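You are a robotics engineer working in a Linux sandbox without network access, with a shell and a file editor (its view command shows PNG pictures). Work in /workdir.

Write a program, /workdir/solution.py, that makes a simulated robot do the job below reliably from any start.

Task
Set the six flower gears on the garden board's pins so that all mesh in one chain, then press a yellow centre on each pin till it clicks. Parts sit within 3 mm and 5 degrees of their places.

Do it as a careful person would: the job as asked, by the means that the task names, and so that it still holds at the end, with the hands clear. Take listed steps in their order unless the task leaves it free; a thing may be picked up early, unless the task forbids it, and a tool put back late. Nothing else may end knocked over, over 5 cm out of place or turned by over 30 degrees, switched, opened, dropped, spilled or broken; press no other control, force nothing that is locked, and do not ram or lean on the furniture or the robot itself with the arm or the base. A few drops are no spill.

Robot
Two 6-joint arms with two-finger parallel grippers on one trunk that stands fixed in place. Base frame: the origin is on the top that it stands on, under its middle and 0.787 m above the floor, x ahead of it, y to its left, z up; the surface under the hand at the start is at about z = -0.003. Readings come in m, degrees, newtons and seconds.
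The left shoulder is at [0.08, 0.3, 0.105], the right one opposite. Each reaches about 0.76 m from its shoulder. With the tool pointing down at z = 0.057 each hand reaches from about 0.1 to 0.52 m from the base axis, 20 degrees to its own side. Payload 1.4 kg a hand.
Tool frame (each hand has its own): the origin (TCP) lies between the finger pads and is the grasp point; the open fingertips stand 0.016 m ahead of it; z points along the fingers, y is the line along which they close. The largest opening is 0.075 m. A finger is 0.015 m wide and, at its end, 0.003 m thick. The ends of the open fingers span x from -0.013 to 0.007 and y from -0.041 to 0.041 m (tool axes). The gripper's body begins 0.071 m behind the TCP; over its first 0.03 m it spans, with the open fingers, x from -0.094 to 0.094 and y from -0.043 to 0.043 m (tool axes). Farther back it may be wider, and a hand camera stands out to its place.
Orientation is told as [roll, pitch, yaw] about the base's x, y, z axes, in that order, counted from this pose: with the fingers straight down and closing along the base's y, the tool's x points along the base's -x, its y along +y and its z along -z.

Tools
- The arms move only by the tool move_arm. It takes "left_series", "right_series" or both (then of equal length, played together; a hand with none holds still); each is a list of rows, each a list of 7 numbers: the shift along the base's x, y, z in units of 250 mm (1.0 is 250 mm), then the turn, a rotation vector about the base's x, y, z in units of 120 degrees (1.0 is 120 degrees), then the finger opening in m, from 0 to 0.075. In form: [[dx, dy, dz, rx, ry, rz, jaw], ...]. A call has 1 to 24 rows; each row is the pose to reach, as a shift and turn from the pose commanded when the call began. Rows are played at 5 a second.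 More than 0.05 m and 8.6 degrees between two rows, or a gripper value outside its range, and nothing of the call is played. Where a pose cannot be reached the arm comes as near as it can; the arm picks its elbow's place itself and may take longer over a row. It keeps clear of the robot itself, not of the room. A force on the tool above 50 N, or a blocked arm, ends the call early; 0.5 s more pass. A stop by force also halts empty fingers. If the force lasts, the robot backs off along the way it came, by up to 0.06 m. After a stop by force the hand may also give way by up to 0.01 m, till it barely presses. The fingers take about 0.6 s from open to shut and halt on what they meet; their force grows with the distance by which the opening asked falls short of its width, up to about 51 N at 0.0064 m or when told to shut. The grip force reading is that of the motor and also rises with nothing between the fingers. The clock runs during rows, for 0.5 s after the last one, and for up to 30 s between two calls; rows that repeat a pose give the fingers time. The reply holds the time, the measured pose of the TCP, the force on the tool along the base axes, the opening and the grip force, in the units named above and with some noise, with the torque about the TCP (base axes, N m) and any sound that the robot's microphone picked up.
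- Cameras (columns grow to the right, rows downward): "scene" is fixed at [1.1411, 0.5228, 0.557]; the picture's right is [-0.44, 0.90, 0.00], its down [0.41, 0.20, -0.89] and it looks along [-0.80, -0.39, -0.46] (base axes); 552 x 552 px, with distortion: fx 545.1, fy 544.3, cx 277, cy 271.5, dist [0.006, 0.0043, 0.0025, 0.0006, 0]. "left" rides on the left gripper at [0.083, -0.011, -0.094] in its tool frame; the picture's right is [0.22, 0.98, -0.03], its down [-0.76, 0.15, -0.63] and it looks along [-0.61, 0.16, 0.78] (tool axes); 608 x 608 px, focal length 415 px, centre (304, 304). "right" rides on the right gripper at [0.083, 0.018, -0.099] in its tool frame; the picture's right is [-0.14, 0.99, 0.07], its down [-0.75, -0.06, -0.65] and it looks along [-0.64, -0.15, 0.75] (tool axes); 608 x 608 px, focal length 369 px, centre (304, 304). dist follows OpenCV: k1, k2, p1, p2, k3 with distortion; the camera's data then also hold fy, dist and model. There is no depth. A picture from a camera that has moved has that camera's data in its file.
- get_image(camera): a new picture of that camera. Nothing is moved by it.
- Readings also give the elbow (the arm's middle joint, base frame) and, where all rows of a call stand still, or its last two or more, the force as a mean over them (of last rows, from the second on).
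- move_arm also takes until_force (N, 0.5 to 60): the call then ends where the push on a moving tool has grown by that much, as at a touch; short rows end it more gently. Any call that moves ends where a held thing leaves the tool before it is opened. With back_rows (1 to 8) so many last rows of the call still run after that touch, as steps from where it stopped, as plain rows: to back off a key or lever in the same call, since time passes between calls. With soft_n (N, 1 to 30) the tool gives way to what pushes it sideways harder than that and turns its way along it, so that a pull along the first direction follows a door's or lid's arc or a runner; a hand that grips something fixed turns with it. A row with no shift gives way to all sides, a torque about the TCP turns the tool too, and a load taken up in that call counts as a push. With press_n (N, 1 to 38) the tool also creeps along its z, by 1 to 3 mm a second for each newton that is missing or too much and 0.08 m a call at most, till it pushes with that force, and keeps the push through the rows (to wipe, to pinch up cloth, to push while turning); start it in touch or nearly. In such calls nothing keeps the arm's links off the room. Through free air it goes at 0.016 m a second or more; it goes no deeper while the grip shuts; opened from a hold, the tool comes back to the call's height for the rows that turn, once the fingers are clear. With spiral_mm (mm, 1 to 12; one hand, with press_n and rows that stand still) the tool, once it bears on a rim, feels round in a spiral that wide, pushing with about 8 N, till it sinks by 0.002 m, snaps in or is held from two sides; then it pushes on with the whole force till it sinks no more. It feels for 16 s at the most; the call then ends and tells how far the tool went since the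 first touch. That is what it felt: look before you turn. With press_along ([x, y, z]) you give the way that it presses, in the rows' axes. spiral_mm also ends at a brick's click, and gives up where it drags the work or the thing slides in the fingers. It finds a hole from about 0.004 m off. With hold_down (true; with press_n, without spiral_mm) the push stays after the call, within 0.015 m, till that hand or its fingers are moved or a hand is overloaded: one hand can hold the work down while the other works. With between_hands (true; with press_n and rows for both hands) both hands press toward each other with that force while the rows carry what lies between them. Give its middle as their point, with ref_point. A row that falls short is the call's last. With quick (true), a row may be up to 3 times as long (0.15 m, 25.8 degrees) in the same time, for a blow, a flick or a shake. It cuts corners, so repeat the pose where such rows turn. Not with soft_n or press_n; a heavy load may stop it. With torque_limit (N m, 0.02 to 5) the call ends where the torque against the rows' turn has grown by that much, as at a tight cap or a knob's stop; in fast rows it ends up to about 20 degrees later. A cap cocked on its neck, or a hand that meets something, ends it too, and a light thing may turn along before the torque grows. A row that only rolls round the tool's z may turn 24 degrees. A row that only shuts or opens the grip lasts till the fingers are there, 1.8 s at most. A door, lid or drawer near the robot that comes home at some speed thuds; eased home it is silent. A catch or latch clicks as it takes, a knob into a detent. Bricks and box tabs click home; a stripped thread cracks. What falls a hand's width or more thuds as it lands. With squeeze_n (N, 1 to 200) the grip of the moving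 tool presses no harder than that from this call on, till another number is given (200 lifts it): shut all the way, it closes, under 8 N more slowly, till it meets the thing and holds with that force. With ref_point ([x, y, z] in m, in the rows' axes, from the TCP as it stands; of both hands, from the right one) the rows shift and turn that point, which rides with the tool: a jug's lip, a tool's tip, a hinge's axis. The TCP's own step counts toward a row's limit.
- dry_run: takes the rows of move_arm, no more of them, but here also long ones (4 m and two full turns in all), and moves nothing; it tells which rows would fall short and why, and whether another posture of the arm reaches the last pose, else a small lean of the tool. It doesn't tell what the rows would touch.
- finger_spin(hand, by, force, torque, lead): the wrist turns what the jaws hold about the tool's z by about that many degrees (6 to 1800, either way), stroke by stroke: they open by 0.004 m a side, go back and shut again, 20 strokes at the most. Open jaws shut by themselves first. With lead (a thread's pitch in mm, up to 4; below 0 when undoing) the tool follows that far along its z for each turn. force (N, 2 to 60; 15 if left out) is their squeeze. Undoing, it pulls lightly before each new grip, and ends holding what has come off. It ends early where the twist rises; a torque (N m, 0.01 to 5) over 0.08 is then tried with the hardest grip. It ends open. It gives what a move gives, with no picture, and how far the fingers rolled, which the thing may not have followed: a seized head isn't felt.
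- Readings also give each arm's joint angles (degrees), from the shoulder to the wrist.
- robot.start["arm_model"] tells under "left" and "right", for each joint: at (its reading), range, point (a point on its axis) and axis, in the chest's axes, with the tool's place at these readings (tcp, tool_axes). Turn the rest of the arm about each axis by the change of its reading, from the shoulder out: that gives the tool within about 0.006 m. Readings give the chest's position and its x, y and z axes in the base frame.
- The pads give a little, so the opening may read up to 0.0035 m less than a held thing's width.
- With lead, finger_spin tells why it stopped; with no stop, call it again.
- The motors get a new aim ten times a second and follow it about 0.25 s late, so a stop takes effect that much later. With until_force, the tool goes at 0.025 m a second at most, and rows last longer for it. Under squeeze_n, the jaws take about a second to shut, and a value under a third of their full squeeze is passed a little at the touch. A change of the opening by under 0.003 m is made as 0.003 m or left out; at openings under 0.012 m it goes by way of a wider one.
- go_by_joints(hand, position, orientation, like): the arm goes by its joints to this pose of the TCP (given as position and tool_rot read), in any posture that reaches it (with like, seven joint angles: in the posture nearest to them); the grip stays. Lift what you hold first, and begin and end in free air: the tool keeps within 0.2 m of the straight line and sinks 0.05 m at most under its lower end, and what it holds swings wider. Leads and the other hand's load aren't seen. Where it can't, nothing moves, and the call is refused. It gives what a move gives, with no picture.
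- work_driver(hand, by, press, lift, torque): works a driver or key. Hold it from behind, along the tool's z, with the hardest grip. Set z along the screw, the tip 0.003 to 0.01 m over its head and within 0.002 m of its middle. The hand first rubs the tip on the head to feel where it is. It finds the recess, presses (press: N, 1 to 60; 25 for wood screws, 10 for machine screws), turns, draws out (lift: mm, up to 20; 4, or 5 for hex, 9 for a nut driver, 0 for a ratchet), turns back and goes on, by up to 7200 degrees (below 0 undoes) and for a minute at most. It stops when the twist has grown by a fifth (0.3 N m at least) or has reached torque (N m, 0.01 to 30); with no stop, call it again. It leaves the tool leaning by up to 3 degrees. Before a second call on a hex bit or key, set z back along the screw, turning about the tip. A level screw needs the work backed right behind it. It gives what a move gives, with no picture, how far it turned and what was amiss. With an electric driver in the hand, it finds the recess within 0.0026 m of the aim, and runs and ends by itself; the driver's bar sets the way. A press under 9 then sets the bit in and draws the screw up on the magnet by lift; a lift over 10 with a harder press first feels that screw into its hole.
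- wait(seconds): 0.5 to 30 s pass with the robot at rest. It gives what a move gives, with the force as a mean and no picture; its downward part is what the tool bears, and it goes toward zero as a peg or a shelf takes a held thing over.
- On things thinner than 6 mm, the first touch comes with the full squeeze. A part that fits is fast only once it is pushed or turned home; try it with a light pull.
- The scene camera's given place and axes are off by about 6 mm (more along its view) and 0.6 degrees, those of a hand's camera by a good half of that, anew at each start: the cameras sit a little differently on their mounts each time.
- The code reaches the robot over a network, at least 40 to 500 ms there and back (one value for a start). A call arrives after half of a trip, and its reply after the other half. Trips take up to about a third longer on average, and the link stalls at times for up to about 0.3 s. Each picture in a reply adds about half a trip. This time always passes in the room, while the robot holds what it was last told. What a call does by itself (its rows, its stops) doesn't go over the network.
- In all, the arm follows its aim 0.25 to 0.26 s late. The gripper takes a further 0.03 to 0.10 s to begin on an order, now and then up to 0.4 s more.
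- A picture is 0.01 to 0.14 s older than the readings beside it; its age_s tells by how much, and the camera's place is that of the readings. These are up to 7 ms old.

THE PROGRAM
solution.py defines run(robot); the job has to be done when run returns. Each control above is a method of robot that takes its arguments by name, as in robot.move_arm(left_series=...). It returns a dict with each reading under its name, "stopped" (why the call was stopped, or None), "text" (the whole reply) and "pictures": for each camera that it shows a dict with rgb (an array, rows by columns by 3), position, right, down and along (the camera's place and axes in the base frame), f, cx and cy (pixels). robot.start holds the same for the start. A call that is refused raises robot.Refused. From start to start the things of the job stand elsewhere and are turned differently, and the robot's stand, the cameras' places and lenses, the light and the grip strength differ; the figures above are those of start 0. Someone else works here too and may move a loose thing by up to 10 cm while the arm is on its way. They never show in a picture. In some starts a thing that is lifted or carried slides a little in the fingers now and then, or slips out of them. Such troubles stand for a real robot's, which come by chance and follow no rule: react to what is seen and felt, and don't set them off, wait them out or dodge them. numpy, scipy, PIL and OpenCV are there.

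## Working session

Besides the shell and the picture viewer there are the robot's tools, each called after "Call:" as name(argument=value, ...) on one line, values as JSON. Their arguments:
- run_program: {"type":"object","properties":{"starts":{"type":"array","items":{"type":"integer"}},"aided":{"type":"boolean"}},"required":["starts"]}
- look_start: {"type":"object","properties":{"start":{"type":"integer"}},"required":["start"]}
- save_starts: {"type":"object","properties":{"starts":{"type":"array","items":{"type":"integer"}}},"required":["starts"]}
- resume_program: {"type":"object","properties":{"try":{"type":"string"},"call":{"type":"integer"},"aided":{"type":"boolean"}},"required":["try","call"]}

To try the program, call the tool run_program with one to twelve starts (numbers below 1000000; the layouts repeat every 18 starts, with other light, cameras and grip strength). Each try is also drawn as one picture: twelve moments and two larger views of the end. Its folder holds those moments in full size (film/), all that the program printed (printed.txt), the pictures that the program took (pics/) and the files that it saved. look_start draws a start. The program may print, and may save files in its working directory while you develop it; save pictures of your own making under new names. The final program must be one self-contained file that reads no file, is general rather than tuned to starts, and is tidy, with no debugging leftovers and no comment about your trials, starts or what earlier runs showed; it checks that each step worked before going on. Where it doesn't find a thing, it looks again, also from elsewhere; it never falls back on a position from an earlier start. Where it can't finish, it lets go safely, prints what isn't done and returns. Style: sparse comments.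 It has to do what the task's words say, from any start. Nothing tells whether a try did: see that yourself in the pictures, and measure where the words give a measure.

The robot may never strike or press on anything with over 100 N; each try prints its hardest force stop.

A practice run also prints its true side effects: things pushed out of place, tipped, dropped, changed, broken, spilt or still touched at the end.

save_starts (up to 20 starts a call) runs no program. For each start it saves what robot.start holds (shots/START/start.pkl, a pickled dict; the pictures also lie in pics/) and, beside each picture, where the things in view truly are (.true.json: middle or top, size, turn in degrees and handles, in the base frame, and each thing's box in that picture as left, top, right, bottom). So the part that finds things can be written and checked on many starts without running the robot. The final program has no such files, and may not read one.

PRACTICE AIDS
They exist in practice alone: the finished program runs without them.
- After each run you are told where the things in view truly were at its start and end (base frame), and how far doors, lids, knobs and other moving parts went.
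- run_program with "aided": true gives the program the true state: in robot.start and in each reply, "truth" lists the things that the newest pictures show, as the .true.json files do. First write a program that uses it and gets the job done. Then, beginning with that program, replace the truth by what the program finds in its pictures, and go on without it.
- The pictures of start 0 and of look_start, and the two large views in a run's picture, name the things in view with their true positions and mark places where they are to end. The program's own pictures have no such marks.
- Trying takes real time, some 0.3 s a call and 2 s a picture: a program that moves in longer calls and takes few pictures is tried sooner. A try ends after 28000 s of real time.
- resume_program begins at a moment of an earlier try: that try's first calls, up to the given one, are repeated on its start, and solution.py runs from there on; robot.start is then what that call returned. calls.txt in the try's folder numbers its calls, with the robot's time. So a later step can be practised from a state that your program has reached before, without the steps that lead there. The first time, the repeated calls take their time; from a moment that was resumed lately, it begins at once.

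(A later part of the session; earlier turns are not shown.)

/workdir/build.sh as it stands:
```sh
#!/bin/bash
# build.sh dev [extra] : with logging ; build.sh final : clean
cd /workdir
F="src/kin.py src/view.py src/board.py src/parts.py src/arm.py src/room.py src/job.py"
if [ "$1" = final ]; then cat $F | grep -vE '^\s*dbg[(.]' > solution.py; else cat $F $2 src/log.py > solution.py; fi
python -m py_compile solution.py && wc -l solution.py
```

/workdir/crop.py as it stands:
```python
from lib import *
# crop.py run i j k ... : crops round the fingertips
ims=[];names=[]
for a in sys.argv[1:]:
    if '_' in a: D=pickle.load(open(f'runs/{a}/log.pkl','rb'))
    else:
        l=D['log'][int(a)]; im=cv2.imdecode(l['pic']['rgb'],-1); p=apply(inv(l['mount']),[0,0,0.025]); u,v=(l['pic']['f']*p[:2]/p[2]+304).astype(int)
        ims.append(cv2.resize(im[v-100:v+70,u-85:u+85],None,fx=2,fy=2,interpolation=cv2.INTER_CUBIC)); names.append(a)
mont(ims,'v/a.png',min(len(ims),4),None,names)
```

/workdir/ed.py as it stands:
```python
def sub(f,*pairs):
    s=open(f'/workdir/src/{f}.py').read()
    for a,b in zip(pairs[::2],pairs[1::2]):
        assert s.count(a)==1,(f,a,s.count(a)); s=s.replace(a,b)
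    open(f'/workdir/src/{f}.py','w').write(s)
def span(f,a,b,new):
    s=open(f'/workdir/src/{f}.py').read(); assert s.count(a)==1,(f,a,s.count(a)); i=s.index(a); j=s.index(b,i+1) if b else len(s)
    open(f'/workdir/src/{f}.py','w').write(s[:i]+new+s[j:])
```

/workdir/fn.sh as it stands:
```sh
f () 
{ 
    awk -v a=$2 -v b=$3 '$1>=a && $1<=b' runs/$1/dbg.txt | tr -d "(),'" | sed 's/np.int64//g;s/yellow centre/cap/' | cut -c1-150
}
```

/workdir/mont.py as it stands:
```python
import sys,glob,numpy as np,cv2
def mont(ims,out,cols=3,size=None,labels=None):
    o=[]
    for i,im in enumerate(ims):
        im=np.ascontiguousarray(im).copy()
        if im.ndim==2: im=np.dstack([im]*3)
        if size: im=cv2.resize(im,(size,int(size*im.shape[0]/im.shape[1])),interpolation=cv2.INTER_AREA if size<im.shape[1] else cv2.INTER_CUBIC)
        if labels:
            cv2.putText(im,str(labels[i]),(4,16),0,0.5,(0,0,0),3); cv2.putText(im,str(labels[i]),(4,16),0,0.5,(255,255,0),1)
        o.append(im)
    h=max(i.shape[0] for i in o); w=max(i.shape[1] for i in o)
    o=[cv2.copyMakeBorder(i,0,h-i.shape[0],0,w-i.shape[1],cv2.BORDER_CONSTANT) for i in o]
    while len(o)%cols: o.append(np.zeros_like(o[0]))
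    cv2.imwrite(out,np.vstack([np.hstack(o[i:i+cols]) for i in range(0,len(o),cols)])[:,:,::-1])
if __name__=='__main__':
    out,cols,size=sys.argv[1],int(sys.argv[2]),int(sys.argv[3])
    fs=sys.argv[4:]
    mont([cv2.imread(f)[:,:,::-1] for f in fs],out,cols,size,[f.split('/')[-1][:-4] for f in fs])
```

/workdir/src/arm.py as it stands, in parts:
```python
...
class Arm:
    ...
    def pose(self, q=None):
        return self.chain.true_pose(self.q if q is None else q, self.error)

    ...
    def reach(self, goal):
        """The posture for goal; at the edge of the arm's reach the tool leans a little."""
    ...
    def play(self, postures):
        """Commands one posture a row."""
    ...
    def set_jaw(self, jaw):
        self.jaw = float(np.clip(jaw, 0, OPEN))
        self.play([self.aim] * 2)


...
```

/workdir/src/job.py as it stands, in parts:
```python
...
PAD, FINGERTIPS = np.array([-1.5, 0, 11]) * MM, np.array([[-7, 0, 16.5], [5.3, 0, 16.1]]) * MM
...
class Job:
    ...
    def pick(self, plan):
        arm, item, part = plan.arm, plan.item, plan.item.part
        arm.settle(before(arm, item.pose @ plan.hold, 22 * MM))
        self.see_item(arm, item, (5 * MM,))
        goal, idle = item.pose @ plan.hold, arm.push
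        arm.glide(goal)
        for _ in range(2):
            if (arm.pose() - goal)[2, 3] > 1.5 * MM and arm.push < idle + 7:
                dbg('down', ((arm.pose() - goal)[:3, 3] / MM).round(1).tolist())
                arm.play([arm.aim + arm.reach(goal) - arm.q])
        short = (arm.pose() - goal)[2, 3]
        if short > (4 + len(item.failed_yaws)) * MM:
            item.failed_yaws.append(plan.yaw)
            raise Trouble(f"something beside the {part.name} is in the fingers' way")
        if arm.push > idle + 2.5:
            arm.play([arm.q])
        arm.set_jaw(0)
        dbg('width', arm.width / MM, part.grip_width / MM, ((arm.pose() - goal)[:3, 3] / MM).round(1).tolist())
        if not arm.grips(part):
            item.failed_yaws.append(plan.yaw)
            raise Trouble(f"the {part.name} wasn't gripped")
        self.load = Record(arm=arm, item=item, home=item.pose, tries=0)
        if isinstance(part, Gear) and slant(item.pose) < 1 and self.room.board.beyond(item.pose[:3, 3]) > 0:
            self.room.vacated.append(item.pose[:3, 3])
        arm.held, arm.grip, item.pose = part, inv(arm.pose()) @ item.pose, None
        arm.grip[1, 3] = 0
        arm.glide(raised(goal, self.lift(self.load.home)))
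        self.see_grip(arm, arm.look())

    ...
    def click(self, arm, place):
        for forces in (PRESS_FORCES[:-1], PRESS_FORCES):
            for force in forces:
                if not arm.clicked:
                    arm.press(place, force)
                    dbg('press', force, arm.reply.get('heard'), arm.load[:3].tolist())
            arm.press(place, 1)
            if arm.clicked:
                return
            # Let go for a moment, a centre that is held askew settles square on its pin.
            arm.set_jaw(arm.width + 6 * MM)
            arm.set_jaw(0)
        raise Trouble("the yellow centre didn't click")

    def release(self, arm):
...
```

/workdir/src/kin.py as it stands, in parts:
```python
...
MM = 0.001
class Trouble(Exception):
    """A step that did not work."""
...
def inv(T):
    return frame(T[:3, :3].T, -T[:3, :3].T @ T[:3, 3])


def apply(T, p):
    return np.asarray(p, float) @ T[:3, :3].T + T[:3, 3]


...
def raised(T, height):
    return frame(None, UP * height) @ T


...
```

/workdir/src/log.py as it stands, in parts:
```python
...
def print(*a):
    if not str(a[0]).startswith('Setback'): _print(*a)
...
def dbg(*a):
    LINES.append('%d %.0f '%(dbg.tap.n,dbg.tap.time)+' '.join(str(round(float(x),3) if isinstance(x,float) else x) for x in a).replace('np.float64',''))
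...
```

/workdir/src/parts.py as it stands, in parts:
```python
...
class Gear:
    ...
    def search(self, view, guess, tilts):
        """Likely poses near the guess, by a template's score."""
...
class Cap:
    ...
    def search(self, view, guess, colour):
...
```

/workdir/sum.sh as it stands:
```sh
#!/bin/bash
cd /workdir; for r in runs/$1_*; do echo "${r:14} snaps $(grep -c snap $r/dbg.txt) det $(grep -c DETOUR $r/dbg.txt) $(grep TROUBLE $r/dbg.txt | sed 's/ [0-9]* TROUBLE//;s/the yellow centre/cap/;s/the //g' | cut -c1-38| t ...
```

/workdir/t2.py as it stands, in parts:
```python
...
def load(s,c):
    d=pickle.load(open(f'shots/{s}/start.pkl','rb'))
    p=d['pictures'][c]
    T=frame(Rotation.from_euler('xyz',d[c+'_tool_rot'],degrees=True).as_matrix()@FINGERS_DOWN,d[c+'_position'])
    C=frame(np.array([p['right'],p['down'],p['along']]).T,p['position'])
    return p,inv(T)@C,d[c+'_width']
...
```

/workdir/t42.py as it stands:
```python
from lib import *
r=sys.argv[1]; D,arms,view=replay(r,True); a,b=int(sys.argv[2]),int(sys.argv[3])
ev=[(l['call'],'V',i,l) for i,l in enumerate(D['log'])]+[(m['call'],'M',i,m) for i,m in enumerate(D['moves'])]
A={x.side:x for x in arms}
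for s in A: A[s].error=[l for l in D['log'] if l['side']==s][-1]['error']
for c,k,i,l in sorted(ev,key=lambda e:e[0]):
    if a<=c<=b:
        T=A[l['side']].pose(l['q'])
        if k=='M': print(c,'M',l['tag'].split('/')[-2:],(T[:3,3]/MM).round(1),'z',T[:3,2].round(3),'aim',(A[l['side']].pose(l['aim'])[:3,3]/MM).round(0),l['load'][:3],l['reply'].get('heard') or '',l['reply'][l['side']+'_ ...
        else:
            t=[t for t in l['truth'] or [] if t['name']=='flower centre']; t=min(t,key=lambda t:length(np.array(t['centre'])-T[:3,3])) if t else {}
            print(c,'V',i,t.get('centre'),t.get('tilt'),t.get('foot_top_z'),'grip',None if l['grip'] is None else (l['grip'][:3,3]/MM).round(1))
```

```bash
cd /workdir && . ./fn.sh; grep TROUBLE runs/028_start149/dbg.txt | cut -c1-400; f 028_start149 222 240; echo ...; f 028_start149 255 440 | grep -E "plan|TROUBLE|see |press|found|width" | cut -c1-130
```

```text
146 281 TROUBLE DEV DROP
235 440 TROUBLE the left hand was stopped: stopped in row 4 (left hand): the held thing left the tool; the commanded pose is now the measured one
255 482 TROUBLE DEV DROP
339 640 TROUBLE the yellow centre didn't click
364 681 TROUBLE the yellow centre didn't click
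370 694 TROUBLE the yellow centre needs another grip
433 823 TROUBLE the left hand was stopped: stopped in row 7 (left hand): the held thing left the tool; the commanded pose is now the measured one
224 421 board 3 3 [0.09 0.14 0.29] [-0.7 0.3 1.2] 0.1 [[0.3 -0.1 0.2] 0.4 [0.3 -0.1 0.2] 0.2]
224 421 SEATED 84 [0.4 0.1 -0.1] -2.0 0.1
224 421 plan cap 0 left 15 0 8 21 2 
226 426 see 85 0 0.91 [0.3 6.4 3.0] 7.0 0.2 []
228 429 see 86 0 0.88 [-0.0 -0.5 0.3] 7.2 1.8 []
229 432 down [0.1 -0.0 1.7]
232 435 width 20.4 21.717 [0.4 0.2 -1.3]
234 437 grip 87 0.95 [-0.1 0.1 -0.0] 0.13 0.0 20.4
235 440 TROUBLE the left hand was stopped: stopped in row 4 left hand: the held thing left the tool; the commanded pose is now the measured one
...
255 482 TROUBLE DEV DROP
262 496 found cap [0.94 0 0.93 0 0.79 86]
262 496 plan cap 0 left 15 0 10 22 2 
265 509 see 95 0 0.9 [2.3 0.3 2.3] 7.9 0.4 []
267 512 see 96 0 0.9 [0.4 -1.4 -0.7] 7.2 1.3 []
269 516 width 19.6 21.717 [0.1 0.8 1.1]
279 538 press 10 None [-0.5 0.2 11.9]
280 539 press 18 None [-0.5 -0.4 18.4]
281 541 press 26 snap [0.9 0.0 22.9]
284 547 plan cap 0 left 0 15 12 10 2 
286 550 see 101 0 0.97 [-2.9 -1.3 0.5] 7.6 0.1 []
288 554 see 102 0 0.95 [1.2 0.9 0.1] 7.7 0.6 []
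291 559 width 19.6 21.717 [-1.4 1.5 -2.7]
302 577 press 10 None [0.0 -1.5 11.5]
303 579 press 18 None [-0.1 0.0 19.6]
304 580 press 26 snap [-0.4 -1.4 23.5]
307 586 plan cap 0 left 0 0 12 9 2 
309 589 see 108 0 0.97 [-1.5 -0.6 0.5] 7.7 0.2 []
311 593 see 109 0 0.95 [-0.2 0.0 -0.5] 7.2 0.4 []
314 598 width 20.4 21.717 [-1.2 2.2 -2.2]
325 616 press 10 None [0.7 -0.1 11.5]
326 618 press 18 None [0.7 -0.3 17.9]
327 620 press 26 None [-0.1 0.4 23.0]
328 622 press 34 None [-1.0 0.3 29.2]
332 628 press 10 None [-0.3 0.8 8.0]
333 630 press 18 None [-0.6 -0.4 16.0]
334 631 press 26 None [-0.9 0.1 23.6]
335 633 press 34 None [0.5 -0.1 28.9]
336 635 press 42 None [-0.2 0.6 35.7]
339 640 TROUBLE the cap didnt click
350 657 press 10 None [-0.7 0.4 10.0]
351 658 press 18 None [-0.1 -0.6 16.9]
352 660 press 26 None [-0.3 0.7 25.1]
353 662 press 34 None [-1.1 0.7 29.3]
357 669 press 10 None [0.0 -0.5 10.5]
358 670 press 18 None [-0.3 0.4 17.3]
359 672 press 26 None [0.2 0.5 24.3]
360 674 press 34 None [0.0 -0.4 29.9]
361 675 press 42 None [-0.3 0.5 36.6]
364 681 TROUBLE the cap didnt click
370 694 TROUBLE the cap needs another grip
376 708 found cap [0.95 86 0.79 86]
376 708 plan cap 0 left 0 45 10 13 2 
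379 720 see 121 0 0.99 [-1.4 0.1 3.2] 8.7 0.1 [275]
381 724 see 122 0 0.91 [-0.2 -0.6 -0.7] 8.0 0.7 [275]
383 728 width 20.2 21.717 [0.3 0.4 0.8]
395 751 press 10 None [-0.1 -0.1 11.7]
396 752 press 18 None [0.3 -0.6 17.9]
397 754 press 26 snap [0.8 -0.3 23.9]
400 759 plan cap 86 left -15 119 10 77 2 DETOUR 71 [0.32 0.189 0.024]
402 764 see 128 0 0.98 [-2.6 -4.5 3.0] 7.5 0.1 []
402 764 plan cap 0 left 0 0 12 9 2 
404 770 see 129 0 0.96 [0.4 -1.0 -0.2] 7.3 0.0 []
406 774 see 130 0 0.96 [-0.2 0.5 -0.2] 7.1 0.6 []
409 779 width 19.6 21.717 [-0.2 -0.3 -0.8]
418 795 press 10 None [0.5 0.6 10.6]
419 797 press 18 None [1.3 0.1 19.4]
420 798 press 26 snap [-0.7 0.0 24.0]
423 804 plan cap 180 left -35 -90 11 92 2 DETOUR 88 [0.318 0.187 0.028]
425 810 see 135 180 1.06 [-2.2 -0.9 1.3] 7.0 0.3 []
427 813 see 136 180 1.07 [0.7 0.0 0.7] 7.7 1.3 []
430 818 width 19.9 21.717 [-0.4 -0.5 -0.8]
433 823 TROUBLE the left hand was stopped: stopped in row 7 left hand: the held thing left the tool; the commanded pose is now the
```

```bash
cd /workdir && . ./fn.sh; f 028_start149 307 376 | grep -vE "press|board" | cut -c1-130; python t42.py 028_start149 307 376 | grep " V " | cut -c1-200; python crop.py 028_start149 108 109 110 111 112 113 114 115 116 117 118 119
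```

```text
307 586 plan cap 0 left 0 0 12 9 2 
309 589 see 108 0 0.97 [-1.5 -0.6 0.5] 7.7 0.2 []
311 593 see 109 0 0.95 [-0.2 0.0 -0.5] 7.2 0.4 []
312 595 down [0.5 -0.2 2.9]
314 598 width 20.4 21.717 [-1.2 2.2 -2.2]
316 600 grip 110 0.73 [0.3 0.0 0.2] 0.0 0.0 20.4
318 605 grip 111 0.4 [-0.0 0.0 -0.0] 0.02 0.0 20.4
318 605 grip 111 0.41 [-0.1 0.0 0.1] 0.04 0.0 20.4
318 605 OFF [-0.8 -2.0 24.5] 0.0 0.6 [-0.3 -0.3 0.4]
320 608 grip 112 0.54 [-0.1 0.1 -0.1] 0.07 0.0 20.4
320 608 grip 112 0.55 [-0.1 0.1 -0.0] 0.08 0.0 20.4
320 608 OFF [1.6 -0.7 16.1] 0.0 0.4 [-1.0 0.0 -0.4]
322 612 grip 113 0.34 [0.1 0.2 0.1] 0.28 0.0 20.4
322 612 grip 113 0.34 [0.1 0.2 0.2] 0.29 0.0 20.4
322 612 OFF [0.0 0.7 16.4] -0.1 0.2 [0.1 1.0 -0.5]
324 614 grip 114 0.22 [0.5 0.1 0.3] 0.22 0.0 20.4
324 614 grip 114 0.22 [0.4 0.1 0.3] 0.22 0.0 20.4
324 614 OFF [0.3 0.0 2.3] -0.1 0.3 [1.0 -0.7 8.8]
339 640 TROUBLE the cap didnt click
343 645 grip 115 0.69 [-1.1 0.5 -0.8] 0.61 0.0 19.9
343 645 OFF [2.0 -0.8 26.4] -0.1 0.7 [-1.5 -0.6 0.2]
345 648 grip 116 0.59 [-0.0 -0.1 -0.0] 0.53 0.0 19.9
345 648 grip 116 0.59 [-0.0 -0.1 0.0] 0.54 0.0 19.9
345 648 OFF [0.6 -1.6 17.7] -0.2 0.4 [0.0 -0.4 0.5]
347 652 grip 117 0.56 [0.0 0.0 0.0] 0.55 0.0 19.9
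347 652 grip 117 0.56 [0.0 0.0 0.1] 0.55 0.0 19.9
347 652 OFF [0.5 0.4 14.7] 0.0 0.4 [0.3 0.5 0.5]
349 654 grip 118 0.52 [0.6 -1.1 0.4] -0.56 0.0 19.6
349 654 grip 118 0.51 [0.5 -1.1 0.4] -0.58 0.0 19.6
349 654 OFF [-0.2 -0.5 0.4] 0.0 0.4 [0.6 0.8 4.4]
364 681 TROUBLE the cap didnt click
370 694 TROUBLE the cap needs another grip
376 708 found cap [0.95 86 0.79 86]
376 708 plan cap 0 left 0 45 10 13 2 
309 V 108 [0.285, 0.002, 0.009] 0 [0.001, 0.017] grip [-3.4 -0.2 16.1]
311 V 109 [0.285, 0.002, 0.009] 0 [0.001, 0.017] grip [-3.4 -0.2 16.1]
316 V 110 [0.286, 0.001, 0.029] 0 [0.021, 0.037] grip [-4.2  0.  16.3]
318 V 111 [0.246, 0.263, 0.072] 0 [0.064, 0.079] grip [-3.9  0.  16.5]
320 V 112 [0.247, 0.266, 0.063] 0 [0.055, 0.071] grip [-3.9  0.  16.5]
322 V 113 [0.244, 0.266, 0.063] 0 [0.055, 0.071] grip [-4.   0.1 16.4]
324 V 114 [0.245, 0.266, 0.049] 0 [0.041, 0.057] grip [-4.   0.1 16.4]
343 V 115 [0.246, 0.266, 0.075] 2 [0.067, 0.083] grip [-4.   0.1 16.4]
345 V 116 [0.245, 0.264, 0.066] 2 [0.058, 0.075] grip [-5.1  0.6 15.7]
347 V 117 [0.244, 0.266, 0.063] 1 [0.055, 0.072] grip [-5.1  0.5 15.7]
349 V 118 [0.245, 0.266, 0.05] 1 [0.041, 0.058] grip [-5.1  0.5 15.7]
373 V 119 [0.212, 0.042, 0.011] 82 [-0.005, 0.027] grip [-4.5 -0.6 16.1]
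376 V 120 [0.291, -0.001, 0.009] 0 [0.001, 0.017] grip [-4.5 -0.6 16.1]
```

View /workdir/v/a.png

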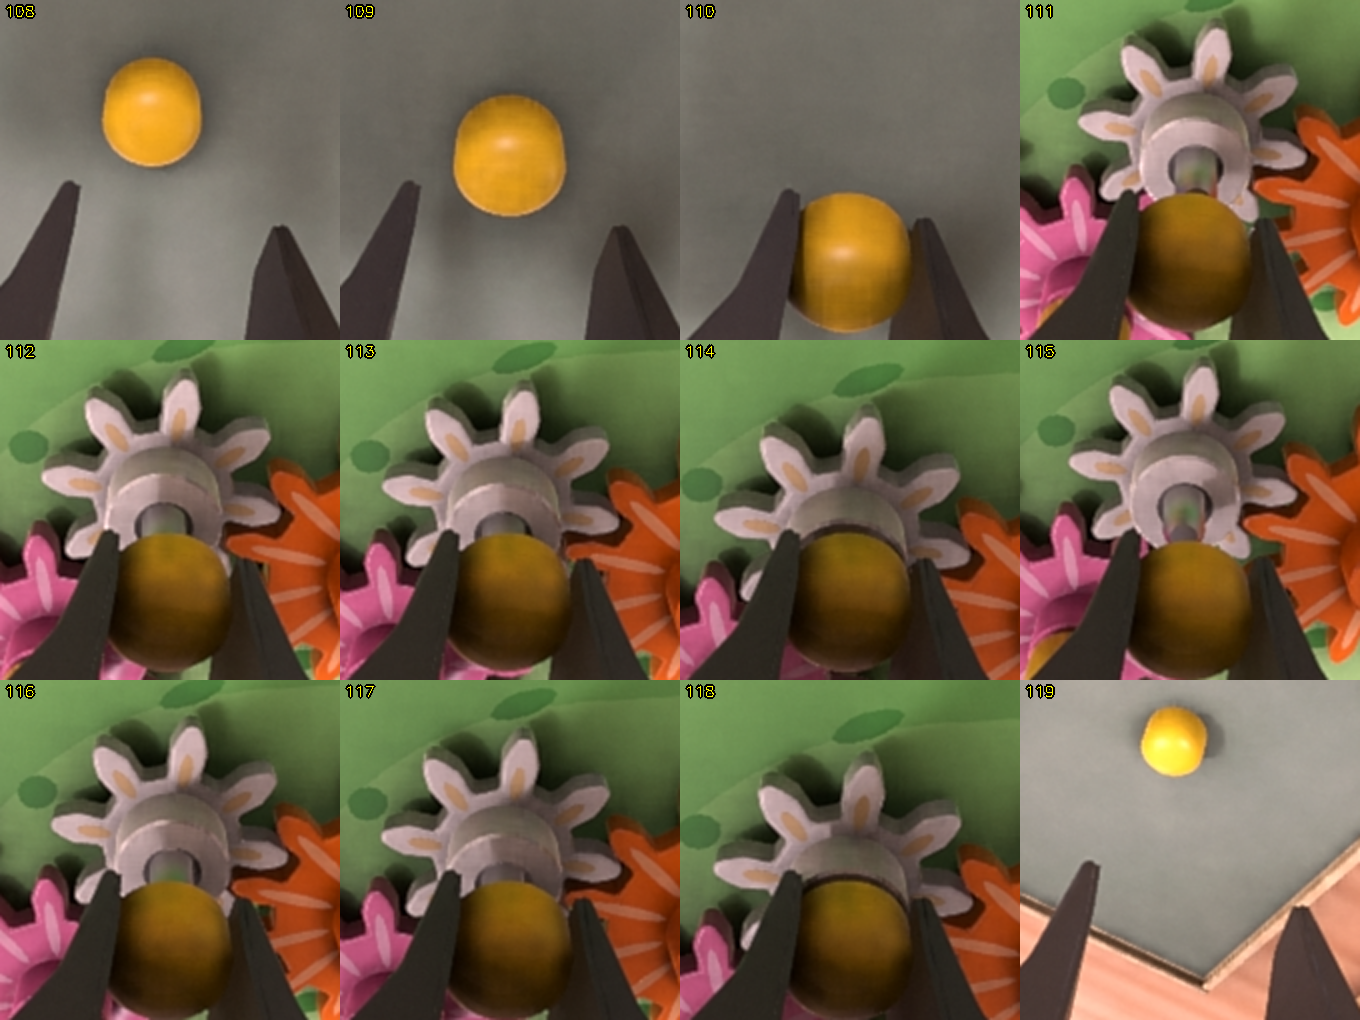

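```bash
cd /workdir && cat > t65.py <<'E'
import glob,re,numpy as np
rows=[]
for r in sorted(glob.glob('runs/02[0-9]_*')):
    try: L=open(r+'/dbg.txt').read().splitlines()
    except: continue
    z=None;lean=None;n=0;sc=None;cap=False
    for l in L:
        if ' pins ' in l: sc=eval(l[l.rindex('['):])
        if ' plan ' in l:
            cap='centre' in l
            m=re.search(r"'(left|right)', (-?\d+)",l); lean=int(m.group(2)) if m else None
        if ' width ' in l and cap: z=eval(l[l.index('['):])[2]; n=0
        if ' press ' in l:
            n+=1
            if 'snap' in l: rows.append((z,lean,n,sc[2],r[5:])); n=0
        if "didn't click" in l: rows.append((z,lean,99,sc[2],r[5:])); n=0
Z=np.array([r[0] for r in rows]);N=np.array([r[2] for r in rows])
for a,b in ((-9,-2.5),(-2.5,-2),(-2,-1.5),(-1.5,-1),(-1,0),(0,1),(1,2),(2,9)):
    m=(Z>=a)&(Z<b); print(a,b,m.sum(),dict(zip(*[x.tolist() for x in np.unique(N[m],return_counts=True)])))
print([r for r in rows if r[2]>3])
E
python t65.py
```

```text
-9 -2.5 9 {2: 2, 3: 7}
-2.5 -2 19 {1: 6, 2: 3, 3: 8, 99: 2}
-2 -1.5 41 {1: 8, 2: 11, 3: 21, 4: 1}
-1.5 -1 62 {1: 14, 2: 18, 3: 30}
-1 0 112 {1: 18, 2: 42, 3: 45, 4: 3, 99: 4}
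0 1 100 {1: 15, 2: 35, 3: 49, 4: 1}
1 2 48 {1: 14, 2: 14, 3: 19, 99: 1}
2 9 5 {1: 2, 2: 1, 3: 2}
[(1.1, 5, 99, 1.022, '020_start14'), (-0.4, 0, 99, 0.936, '020_start3'), (-0.4, 0, 99, 0.936, '020_start3'), (-0.4, 0, 99, 0.936, '020_start3'), (-0.4, 0, 99, 0.936, '020_start3'), (-0.7, 35, 4, 0.936, '023_start101'), (0.8, 15, 4, 1.0, '023_start106'), (-0.2, 0, 4, 0.975, '024_start112'), (-0.7, 0, 4, 0.985, '026_start130'), (-1.9, 10, 4, 0.923, '028_start147'), (-2.2, 0, 99, 0.931, '028_start149'), (-2.2, 0, 99, 0.931, '028_start149')]
```

```bash
cd /workdir && cat > t66.py <<'E'
import glob,re,numpy as np
rows=[]
for r in sorted(glob.glob('runs/02[3-9]_*')):
    try: L=open(r+'/dbg.txt').read().splitlines()
    except: continue
    d=[]
    for l in L:
        if ' plan ' in l: d=[]; cap='centre' in l
        if ' down ' in l and 'TROUBLE' not in l: d.append(eval(l[l.index('['):])[2])
        if ' width ' in l: rows.append((cap,len(d),d[0] if d else np.nan,eval(l[l.index('['):])[2])); d=[]
R=np.array(rows,float)
for cap in (0,1):
  for n in (0,1,2):
    m=(R[:,0]==cap)&(R[:,1]==n)
    if m.any(): print(cap,n,m.sum(),np.percentile(R[m,2],[5,50,95]).round(1),np.percentile(R[m,3],[2,10,50,90,98]).round(1))
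m=R[:,1]==1
print(np.polyfit(R[m,2],R[m,3],1))
E
python t66.py; . ./fn.sh; grep -B22 -m1 "didn't click" runs/020_start3/dbg.txt | cut -c1-120 | grep -v board
```

```text
0 0 150 [nan nan nan] [-2.2 -0.7  0.4  1.2  1.6]
0 1 187 [1.6 2.4 6.4] [-3.  -2.6 -1.5 -0.2  0.8]
0 2 11 [2.2 3.6 7.9] [-3.2 -2.9 -1.9  1.9  2.5]
1 0 183 [nan nan nan] [-1.3 -0.6  0.5  1.2  1.4]
1 1 205 [1.6 2.5 7.4] [-2.7 -2.2 -1.2  0.   0.6]
1 2 18 [1.9 3.  8.1] [-1.7 -0.5  1.7  4.7  5.1]
[-0.07453441 -1.04802022]
246 412 press 18 None [-1.9, 0.6, 16.0]
247 414 press 26 snap [1.1, 0.7, 24.8]
250 419 plan yellow centre ('left', 0, 0, 11, 10)
252 422 see 95 ((0.93), [0.4, -0.8, -0.3], (6.5), 0.2, [np.int64(100)])
254 425 see 96 ((0.87), [-0.5, 1.4, -0.2], (6.3), 0.3, [np.int64(100)])
256 428 width 18.4 19.987 [-0.4, -1.7, -0.4]
258 430 grip 97 ((0.82), [-0.7, 0.2, 1.8], (0.25), 0.9) 18.4
260 434 grip 98 ((0.85), [-1.6, 0.3, 1.8], (0.54), 0.2) 18.4
260 434 OFF [0.7, 1.9, 19.1] -0.0 0.5 [1.1, 0.1, 0.0]
262 437 grip 99 ((0.71), [0.6, 0.1, -0.6], (0.67), 0.6) 18.4
262 437 OFF [-0.7, -0.6, 14.1] -0.1 0.9 [1.0, -0.1, -0.3]
264 439 grip 100 ((0.42), [1.5, -1.1, -0.3], (-0.4), 2.2) 18.4
264 439 grip 100 ((0.47), [1.2, -1.1, -1.4], (-0.4), 14.6) 18.4
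264 439 OFF [1.1, -0.4, 0.6] -0.9 14.9 [3.2, 0.3, 2.0]
265 441 press 10 None [-1.3, -0.7, 9.5]
266 443 press 18 None [-3.5, 1.2, 16.1]
267 445 press 26 None [-3.8, 0.0, 23.2]
268 446 press 34 None [-3.2, -0.4, 30.0]
269 448 press 42 None [-3.9, 0.7, 34.1]
270 452 TROUBLE the yellow centre didn't click
```

```bash
cd /workdir && python - <<'E'
from ed import *
sub('job','''                arm.play([arm.aim + arm.reach(goal) - arm.q])
''','''                arm.play([arm.aim + 0.65 * (arm.reach(goal) - arm.q)])
''','''            # Let go for a moment, a centre that is held askew settles square on its pin.
            arm.set_jaw(arm.width + 6 * MM)
            arm.set_jaw(0)
        raise Trouble("the yellow centre didn't click")
''','''            place = self.regrip(arm, place)
        raise Trouble("the yellow centre didn't click")

    def regrip(self, arm, place):
        """Lets a centre settle square on its pin and takes it again with the fingertips clear of the hub below."""
        seat = place @ arm.grip
        arm.set_jaw(arm.width + 6 * MM)
        for lead in range(2, 15, 2):
            dbg('tips', (apply(arm.pose(), FINGERTIPS)[:, 2].min() - seat[2, 3]) / MM)
            if apply(arm.pose(), FINGERTIPS)[:, 2].min() < seat[2, 3] + 3 * MM:
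                arm.play([arm.reach(raised(place, lead * MM))] * 2)
        arm.set_jaw(0)
        place = raised(place, (arm.pose() - place)[2, 3] - MM)
        arm.grip = inv(place) @ seat
        return place
''')
E
echo "
Cap.tip_gap=-1.5*MM" > src/low.py; ./build.sh dev src/low.py
```

```text
2085 solution.py
```

Call:
run_program(starts=[149,3,147], aided=true)

```text
start 149: the program ran to its end; ended at 654 s after 348 calls; force stops 0; side effects: none; picture: runs/029_start149/film.png
truly, at the start (base frame, m): garden board middle [0.245, 0.297, 0.023], turned -70.0 degrees; red flower gear middle [0.203, 0.671, 0.017], turned -113.0 degrees; orange flower gear middle [0.105, 0.628, 0.011], turned -118.0 degrees; white flower gear middle [0.259, 0.573, 0.011], turned 178.0 degrees; pink flower gear middle [0.38, -0.045, 0.011], turned 39.0 degrees; purple flower gear middle [0.28, -0.093, 0.011], turned 159.0 degrees; flower centre middle [0.172, 0.578, 0.009], turned -144.0 degrees; flower centre middle [0.132, 0.572, 0.009], turned 84.0 degrees; flower centre middle [0.245, 0.513, 0.009], turned -47.0 degrees; flower centre middle [0.285, 0.002, 0.009], turned -17.0 degrees; flower centre middle [0.25, 0.027, 0.009], turned 26.0 degrees; flower centre middle [0.236, -0.002, 0.009], turned 6.0 degrees; purple pyjama top middle [0.519, -0.381, -0.002], its own corners (two of the hem, then the upper outer ends) [[0.227, -0.258, -0.002], [0.305, -0.615, -0.001], [0.702, -0.622, -0.001], [0.585, -0.086, -0.001]], the middle of its top edge [0.738, -0.333, -0.002], 100% lying open; activity tray middle [0.307, -0.026, 0.002], turned -77.0 degrees; activity tray middle [0.181, 0.607, 0.002], turned -84.0 degrees
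truly, at the end (base frame, m): garden board middle [0.244, 0.297, 0.023], turned -70.0 degrees; red flower gear middle [0.238, 0.403, 0.036], turned -109.0 degrees; blue flower gear middle [0.215, 0.34, 0.03], turned -166.0 degrees; orange flower gear middle [0.266, 0.313, 0.03], turned -168.0 degrees; white flower gear middle [0.244, 0.266, 0.03], turned 122.0 degrees; pink flower gear middle [0.284, 0.238, 0.03], turned 109.0 degrees; purple flower gear middle [0.247, 0.185, 0.03], turned -165.0 degrees; flower centre middle [0.247, 0.185, 0.048], turned 146.0 degrees; flower centre middle [0.284, 0.238, 0.048], turned 13.0 degrees; flower centre middle [0.238, 0.403, 0.048], turned -93.0 degrees; flower centre middle [0.265, 0.313, 0.048], turned 46.0 degrees; flower centre middle [0.216, 0.34, 0.049], turned 67.0 degrees; flower centre middle [0.244, 0.266, 0.048], turned 63.0 degrees; purple pyjama top middle [0.519, -0.381, -0.002], its own corners (two of the hem, then the upper outer ends) [[0.227, -0.258, -0.002], [0.305, -0.615, -0.001], [0.702, -0.622, -0.001], [0.585, -0.086, -0.001]], the middle of its top edge [0.738, -0.333, -0.002], 100% lying open; activity tray middle [0.181, 0.606, 0.002], turned -84.0 degrees

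start 3: the program ran to its end; ended at 564 s after 350 calls; force stops 0; side effects: none; picture: runs/029_start3/film.png
truly, at the start (base frame, m): garden board middle [0.39, 0.228, 0.021], turned 8.0 degrees; red flower gear middle [0.381, 0.547, 0.014], turned 162.0 degrees; blue flower gear middle [0.28, 0.513, 0.008], turned 87.0 degrees; orange flower gear middle [0.409, -0.225, 0.008], turned -15.0 degrees; white flower gear middle [0.373, 0.442, 0.008], turned -32.0 degrees; pink flower gear middle [0.405, -0.1, 0.008], turned -73.0 degrees; purple flower gear middle [0.289, -0.222, 0.008], turned 96.0 degrees; flower centre middle [0.454, 0.412, 0.006], turned -58.0 degrees; flower centre middle [0.285, 0.405, 0.006], turned 54.0 degrees; flower centre middle [0.306, 0.447, 0.006], turned -17.0 degrees; flower centre middle [0.327, -0.121, 0.006], turned 106.0 degrees; flower centre middle [0.328, -0.013, 0.002], turned -95.0 degrees; flower centre middle [0.289, -0.162, 0.006], turned 62.0 degrees; activity tray middle [0.333, 0.475, -0.001], turned -81.0 degrees; seeds tin middle [0.074, 0.496, 0.051], turned 172.0 degrees; activity tray middle [0.343, -0.169, -0.001], turned -89.0 degrees
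truly, at the end (base frame, m): garden board middle [0.39, 0.228, 0.021], turned 8.0 degrees; red flower gear middle [0.294, 0.244, 0.033], turned 135.0 degrees; blue flower gear middle [0.346, 0.211, 0.027], turned 78.0 degrees; orange flower gear middle [0.38, 0.251, 0.027], turned 41.0 degrees; white flower gear middle [0.418, 0.222, 0.027], turned -42.0 degrees; pink flower gear middle [0.451, 0.253, 0.027], turned -27.0 degrees; purple flower gear middle [0.491, 0.209, 0.027], turned 156.0 degrees; flower centre middle [0.38, 0.251, 0.046], turned -82.0 degrees; flower centre middle [0.451, 0.253, 0.046], turned 16.0 degrees; flower centre middle [0.294, 0.244, 0.046], turned -53.0 degrees; flower centre middle [0.418, 0.222, 0.046], turned 160.0 degrees; flower centre middle [0.346, 0.211, 0.046], turned -57.0 degrees; flower centre middle [0.491, 0.209, 0.046], turned 118.0 degrees; activity tray middle [0.333, 0.475, -0.001], turned -81.0 degrees; seeds tin middle [0.074, 0.496, 0.051], turned 172.0 degrees; purple pyjama top middle [0.525, -0.499, -0.004], its own corners (two of the hem, then the upper outer ends) [[0.249, -0.341, -0.005], [0.283, -0.705, -0.003], [0.677, -0.76, -0.003], [0.625, -0.214, -0.003]], the middle of its top edge [0.748, -0.478, -0.005], 100% lying open

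start 147: the program ran to its end; ended at 750 s after 415 calls; force stops 0; side effects: none; picture: runs/029_start147/film.png
truly, at the start (base frame, m): garden board middle [0.39, 0.228, 0.021], turned 8.0 degrees; red flower gear middle [0.381, 0.547, 0.014], turned 162.0 degrees; blue flower gear middle [0.28, 0.513, 0.008], turned 87.0 degrees; orange flower gear middle [0.409, -0.225, 0.008], turned -15.0 degrees; white flower gear middle [0.373, 0.442, 0.008], turned -32.0 degrees; pink flower gear middle [0.405, -0.1, 0.008], turned -73.0 degrees; purple flower gear middle [0.289, -0.222, 0.008], turned 96.0 degrees; flower centre middle [0.454, 0.412, 0.006], turned -58.0 degrees; flower centre middle [0.285, 0.405, 0.006], turned 54.0 degrees; flower centre middle [0.306, 0.447, 0.006], turned -17.0 degrees; flower centre middle [0.327, -0.121, 0.006], turned 106.0 degrees; flower centre middle [0.328, -0.013, 0.002], turned -95.0 degrees; flower centre middle [0.289, -0.162, 0.006], turned 62.0 degrees; activity tray middle [0.333, 0.475, -0.001], turned -81.0 degrees; seeds tin middle [0.074, 0.496, 0.051], turned 172.0 degrees; activity tray middle [0.343, -0.169, -0.001], turned -89.0 degrees
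truly, at the end (base frame, m): garden board middle [0.355, 0.236, 0.021], turned 7.0 degrees; red flower gear middle [0.259, 0.254, 0.033], turned 124.0 degrees; blue flower gear middle [0.311, 0.22, 0.027], turned 57.0 degrees; orange flower gear middle [0.345, 0.259, 0.027], turned 27.0 degrees; white flower gear middle [0.383, 0.229, 0.027], turned -23.0 degrees; pink flower gear middle [0.417, 0.259, 0.027], turned -42.0 degrees; purple flower gear middle [0.456, 0.216, 0.027], turned 140.0 degrees; flower centre middle [0.345, 0.259, 0.046], turned -81.0 degrees; flower centre middle [0.311, 0.22, 0.046], turned 15.0 degrees; flower centre middle [0.456, 0.215, 0.046], turned -55.0 degrees; flower centre middle [0.382, 0.23, 0.046], turned 157.0 degrees; flower centre middle [0.259, 0.254, 0.046], turned -122.0 degrees; flower centre middle [0.416, 0.26, 0.046], turned 115.0 degrees; activity tray middle [0.333, 0.476, -0.001], turned -81.0 degrees; seeds tin middle [0.074, 0.496, 0.051], turned 172.0 degrees; model tower middle [0.565, 0.485, 0.079], turned 58.0 degrees
```

```bash
cd /workdir && ./sum.sh 029; cat t59.py; for s in 149 3 147; do echo == $s; grep -E "press|tips|TROUBLE|width" runs/029_start$s/dbg.txt | tail -n +7 | awk '{ if($3=="press") printf "%s:%s%s ",$1,$4,($5=="snap"?"SNAP":""); else if($3=="tips") printf "t%s ",$4; else if($3=="width") printf "\nw %s ",$8; else printf "%s",$0}'; echo; done
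```

```text
147 snaps 6 det 2 365 left hand was stopped: left hand o;370 left hand was stopped: left hand o;377 cap needs another grip;
149 snaps 6 det 0 223 cap isn't where it was;
3 snaps 6 det 0 
029_start147 board 363-369 [-35   8   0]
from lib import *
# when did trays/board/other things move?
for r in sys.argv[1:]:
    D=pickle.load(open(f'{r}/log.pkl','rb')); P=[]; o=[]
    for l in D['log']:
        for t in l['truth'] or []:
            if 'flower' in t['name'] or 'pyjama' in t['name'] or 'centre' not in t: continue
            c=np.array(t['centre']); k=[p for p in P if p[0]==t['name'] and length(p[1]-c)<.15]
            if not k: P.append([t['name'],c,l['call']])
            else:
                if length(k[0][1]-c)>.0025: o.append('%s %d-%d %s'%(t['name'].split()[-1],k[0][2],l['call'],((c-k[0][1])/MM).round().astype(int))); k[0][1]=c
                k[0][2]=l['call']
    print(r[5:],'; '.join(o))
== 149

w 0.9] 215:10 216:18 217:26SNAP 223 424 TROUBLE the yellow centre isn't where it was
w 1.0] 245:10 246:18 247:26SNAP 
w 0.8] 266:10 267:18 268:26SNAP 
w 0.6] 287:10 288:18 289:26 290:34 t0.61 t0.544 t1.479 t2.607 t5.3 t5.3 t5.3 298:10 299:18 300:26 301:34SNAP 
w 0.9] 321:10 322:18 323:26SNAP 
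w 1.0] 342:10 343:18 344:26SNAP 
== 3

w 2.4] 223:10 224:18 225:26SNAP 
w 2.6] 248:10 249:18 250:26SNAP 
w 3.5] 273:10 274:18 275:26SNAP 
w 1.7] 295:10 296:18 297:26SNAP 
w 1.7] 319:10 320:18 321:26SNAP 
w 3.0] 344:10 345:18 346:26SNAP 
== 147

w 2.2] 229:10 230:18 231:26SNAP 
w 2.1] 252:10 253:18 254:26SNAP 
w 1.6] 276:10 277:18 278:26SNAP 
w 0.5] 297:10 298:18 299:26SNAP 
w 1.4] 317:10 318:18 319:26SNAP 
w 5.1] 
w 1.4] 364:10 365 641 TROUBLE the left hand was stopped: left hand out of reach, approached as far as the arm can370 648 TROUBLE the left hand was stopped: left hand out of reach, approached as far as the arm can377 663 TROUBLE the yellow centre needs another grip
w 3.4] 407:10 408:18 409:26SNAP 
```

```bash
cd /workdir && . ./fn.sh; f 029_start147 322 412 | grep -v " grip " | cut -c1-130; python t42.py 029_start147 356 378 | grep " M " | cut -c1-200
```

```text
322 553 plan cap 86 right 30 36 1 78 2 DETOUR 71 [0.291 -0.228 0.006]
325 561 see 115 86 0.67 [-1.4 2.4 -5.1] -5.1 0.3 [270]
325 561 plan cap 86 right 0 32 -2 73 0 DETOUR 0 [0.291 -0.218 -0.001]
327 565 see 116 86 0.7 [0.8 1.6 -0.8] -3.8 0.3 []
329 568 see 117 86 0.69 [0.5 -0.4 -2.2] -5.2 2.3 []
330 570 down [-0.1 0.7 4.4]
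331 571 down [-0.2 0.6 4.2]
334 574 width 18.6 19.959 [-0.7 1.0 5.1]
345 600 found cap [0.91 0]
345 600 plan cap 0 left 25 0 3 55 2 
349 615 see 121 0 0.89 [1.4 -3.5 3.9] 5.8 0.3 []
351 618 see 122 0 0.92 [1.3 -0.0 0.2] 6.0 0.8 []
352 620 down [-1.1 0.7 3.2]
354 622 width 18.4 19.959 [0.8 -1.8 1.4]
359 632 board 8 9 [0.1 0.05 0.08] [0.5 0.2 -0.0] 0.2 [[-0.5 -0.1 -0.0] -0.0 [0.4 -0.2 -0.0] -0.2]
359 632 OFF [-0.7 0.2 24.7] -0.1 0.4 [0.6 0.1 0.7]
361 635 board 6 8 [0.1 0.06 0.09] [-0.1 -0.2 0.3] 0.2 [[-0.5 -0.1 -0.0] -0.0 [-0.6 0.3 0.8] 0.4]
361 635 OFF [1.2 -0.4 16.2] -0.2 0.4 [0.1 0.6 1.2]
363 637 board 6 7 [0.11 0.06 0.09] [0.2 0.1 -0.4] 0.1 [[-0.3 0.0 0.2] 0.0]
363 637 OFF [0.1 -0.1 2.8] 0.1 0.2 [-2.9 1.7 6.7]
364 640 press 10 None [-1.6 0.4 12.8]
365 641 TROUBLE the left hand was stopped: left hand out of reach approached as far as the arm can
369 646 board 5 6 [0.11 0.07 0.12] [-32.1 17.3 -1.0] 0.3 []
369 646 OFF [-5.1 5.1 12.6] 1.8 8.9 [-3.2 0.9 15.9]
370 648 TROUBLE the left hand was stopped: left hand out of reach approached as far as the arm can
377 663 TROUBLE the cap needs another grip
384 684 found cap [0.93 0]
384 684 plan cap 0 right 35 0 4 56 2 
386 693 see 130 0 0.83 [-0.1 -2.0 4.4] 7.2 0.9 []
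388 696 see 131 0 0.84 [2.6 0.7 -1.9] 5.4 0.7 []
389 699 down [2.4 1.3 3.2]
390 700 down [2.7 1.7 3.0]
393 703 width 18.4 19.959 [3.1 1.1 3.4]
398 713 board 1 1 [0.27 0.43 0.37] [-0.6 1.9 -0.7] 0.3 [[0.1 -0.2 -0.1] -0.1 [0.3 -0.5 0.5] -0.4]
398 713 OFF [-1.2 -5.1 30.8] -0.9 2.2 [1.4 1.8 -0.5]
400 716 board 1 1 [0.28 0.44 0.46] [1.8 -0.9 -1.1] 0.3 [[0.0 -0.2 0.0] -0.1 [0.1 -0.4 0.4] -0.1]
400 716 OFF [0.9 1.5 16.4] 0.2 1.5 [0.8 0.7 -1.3]
402 718 board 1 1 [0.15 0.37 0.42] [0.3 -0.5 0.2] 0.2 [[-0.0 0.0 -0.1] 0.2 [0.2 -0.4 0.4] 0.3]
402 718 OFF [1.2 1.8 9.1] 0.3 1.0 [2.3 4.0 1.2]
404 722 board 1 1 [0.27 0.43 0.42] [-0.6 2.0 -1.5] 0.3 [[0.1 -0.2 -0.1] -0.2 [0.3 -0.5 0.5] -0.2]
404 722 OFF [-0.3 -0.8 22.7] -0.4 0.8 [-0.7 -4.0 -1.4]
406 724 board 2 2 [0.07 0.19 0.4] [0.5 -0.5 -1.2] 0.3 [[-0.1 -0.2 0.1] 0.1 [0.3 -0.6 0.4] -0.0]
406 724 OFF [3.0 0.7 1.6] -0.1 1.0 [2.0 0.9 3.7]
407 728 press 10 None [0.7 1.7 10.2]
408 730 press 18 None [0.6 0.0 17.9]
409 733 press 26 snap [-0.1 0.9 22.3]
358 M ['travel', 'travel'] [288.5 250.1  79.1] z [ 0.38 -0.2  -0.9 ] aim [289. 250.  78.] [0.6 0.1 0.7]  0.0184
360 M ['lower', 'settle'] [289.9 249.9  70.8] z [ 0.38 -0.2  -0.9 ] aim [289. 250.  69.] [0.1 0.6 1.2]  0.0184
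362 M ['lower', 'glide'] [289.  249.6  56.8] z [ 0.38 -0.2  -0.9 ] aim [288. 250.  50.] [-2.9  1.7  6.7]  0.0184
364 M ['click', 'press'] [288.  250.1  56.1] z [ 0.38 -0.2  -0.91] aim [262. 257.  35.] [-1.6  0.4 12.8]  0.0184
365 M ['click', 'press'] [286.9 251.1  54. ] z [ 0.37 -0.2  -0.91] aim [287. 251.  54.] [-1.8  0.1 17.2]  0.0184
366 M ['recover', 'set_jaw'] [287.  251.1  54. ] z [ 0.37 -0.2  -0.91] aim [287. 251.  54.] [-1.6 -0.4 17.8]  0.0184
367 M ['withdraw', 'glide'] [273.7 254.3  57.2] z [ 0.32 -0.19 -0.93] aim [287. 251.  78.] [ 1.8 -0.8 -0.4]  0.0184
368 M ['travel', 'travel'] [249.2 260.   66.3] z [ 0.24 -0.16 -0.96] aim [289. 250.  78.] [-3.2  0.9 15.9]  0.0184
370 M ['lower', 'settle'] [251.  259.9  66. ] z [ 0.26 -0.16 -0.95] aim [251. 260.  66.] [-2.1  0.1 14.8]  0.0184
371 M ['recover', 'set_jaw'] [251.9 259.6  65.9] z [ 0.27 -0.16 -0.95] aim [251. 260.  66.] [-2.4  0.3 13.3]  0.0184
372 M ['withdraw', 'glide'] [252.3 259.4  66.4] z [ 0.26 -0.16 -0.95] aim [252. 260.  78.] [-0.7 -1.   3.8]  0.0184
374 M ['travel', 'travel'] [ 283.6 -210.2   27.5] z [ 0.14 -0.34 -0.93] aim [ 294. -214.   41.] [-0.3  2.1  0.1]  0.0182
375 M ['set_down', 'glide'] [ 281.8 -211.9   15.8] z [ 0.14 -0.36 -0.92] aim [ 294. -214.   13.] [ 0.4 -2.   8. ]  0.0182
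376 M ['release', 'set_jaw'] [ 282.7 -212.8   19.4] z [ 0.15 -0.37 -0.92] aim [ 294. -214.   13.] [ 0.5 -1.  -0.1]  0.0322
377 M ['withdraw', 'glide'] [ 273.3 -206.    29.2] z [ 0.12 -0.32 -0.94] aim [ 283. -213.   44.] [ 0.   1.8 -0.1]  0.0322
378 M ['withdraw', 'glide'] [ 263.2 -198.4   22. ] z [ 0.09 -0.29 -0.95] aim [ 273. -206.   54.] [-0.1  0.9 -0.6]  0.0322
```

```bash
cd /workdir && cat > t67.py <<'E'
from lib import *
for r in sorted(glob.glob('runs/0[0-9][0-9]_*')):
    if not os.path.exists(r+'/dbg.txt') or 'out of reach' not in open(r+'/dbg.txt').read(): continue
    D=pickle.load(open(r+'/log.pkl','rb')); M=D['moves']
    for i,m in enumerate(M):
        if any('out of reach' in k for k in m['reply']):
            print(r,m['call'],m['tag'],{k:v for k,v in m['reply'].items() if 'reach' in k or k=='stopped'}); print('   q',m['q'],'prev aim',M[i-1]['aim'])
            last=m
print(last['reply']['text'])
E
python t67.py | cut -c1-700; sed -n '364,372p' runs/029_start147/calls.txt | cut -c1-300
```

```text
runs/013_start0 75 pick/go/travel {'stopped': None, 'right hand out of reach, approached as far as the arm can': "row 9 (row 9: the arm would meet the robot's body; short by 0.036 m and 4.0 degrees)"}
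   q [  2.37 -34.69 137.    51.47  91.03  -0.75] prev aim [-25.  -8.  80.  80.  90.   0.]
runs/013_start4 122 work/pick/settle {'stopped': None, 'right hand out of reach, approached as far as the arm can': "row 1 (row 1: the arm would meet the robot's body; short by 0.006 m and 1.0 degrees)"}
   q [ 31.46 -18.7  133.3   59.89  88.95  -7.7 ] prev aim [ 31.58 -18.71 132.98  59.89  88.77  -7.49]
runs/029_start147 365 mount/click/press {'stopped': None, 'left hand out of reach, approached as far as the arm can': "row 4 (row 4: the arm would meet the robot's body; short by 0.007 m and 1.0 degrees)"}
   q [ 11.34 -21.61 138.63  36.78  82.38 -15.09] prev aim [ 11.7  -20.25 141.1   39.34  83.08 -14.92]
runs/029_start147 370 mount/lower/settle {'stopped': None, 'left hand out of reach, approached as far as the arm can': "row 2 (row 2: the arm would meet the robot's body; short by 0.012 m and 2.0 degrees)"}
   q [ 11.69 -24.51 136.31  48.93  83.35 -15.09] prev aim [ 11.8  -22.93 134.05  41.85  82.68 -14.86]
time: 648.0
left_position: [0.2537, 0.2518, 0.0688]
left_tool_rot: [-1.2, -20.3, -27.7]
left_contact_force: [-2.1, 0.1, 14.8]
left_wrist_torque: [0.04, -0.01, 0.01]
left_width: 0.0184
left_gripper_force: 54.9
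left_joint angles: [11.7, -24.5, 0.0, 136.3, 48.9, 83.4, -15.1]
left_elbow: [-0.028, 0.3181, 0.3448]
left hand out of reach, approached as far as the arm can: row 2 (row 2: the arm would meet the robot's body; short by 0.012 m and 2.0 degrees)
right_position: [0.3051, -0.4152, 0.2633]
right_tool_rot: [-0.3, -27.3, -25.3]
right_contact_force: [-0.1, 0.8, -0.3]
right_wrist_torque: [-0.02, -0.01, -0.03]
right_width: 0.0315
right_gripper_force: 0.0
right_joint angles: [-24.9, -7.9, 0.0, 80.5, 80.1, 90.4, 0.3]
right_elbow: [0.0451, -0.293, 0.3669]
left joints allow a turn about the tool's z of: [110.0, 0.0]
chest position: [-0.0, -0.0001, 0.105]
chest axes: [[1.0, 0.0, 0.0001], [0.0, 1.0, 0.0001], [-0.0001, -0.0001, 1.0]]
364 639.7 s move_arm
365 641.2 s move_arm
366 642.4 s move_arm
367 644.2 s move_arm
368 646.1 s move_arm
369 646.4 s get_image
370 648.0 s move_arm
371 649.1 s move_arm
372 650.5 s move_arm
```

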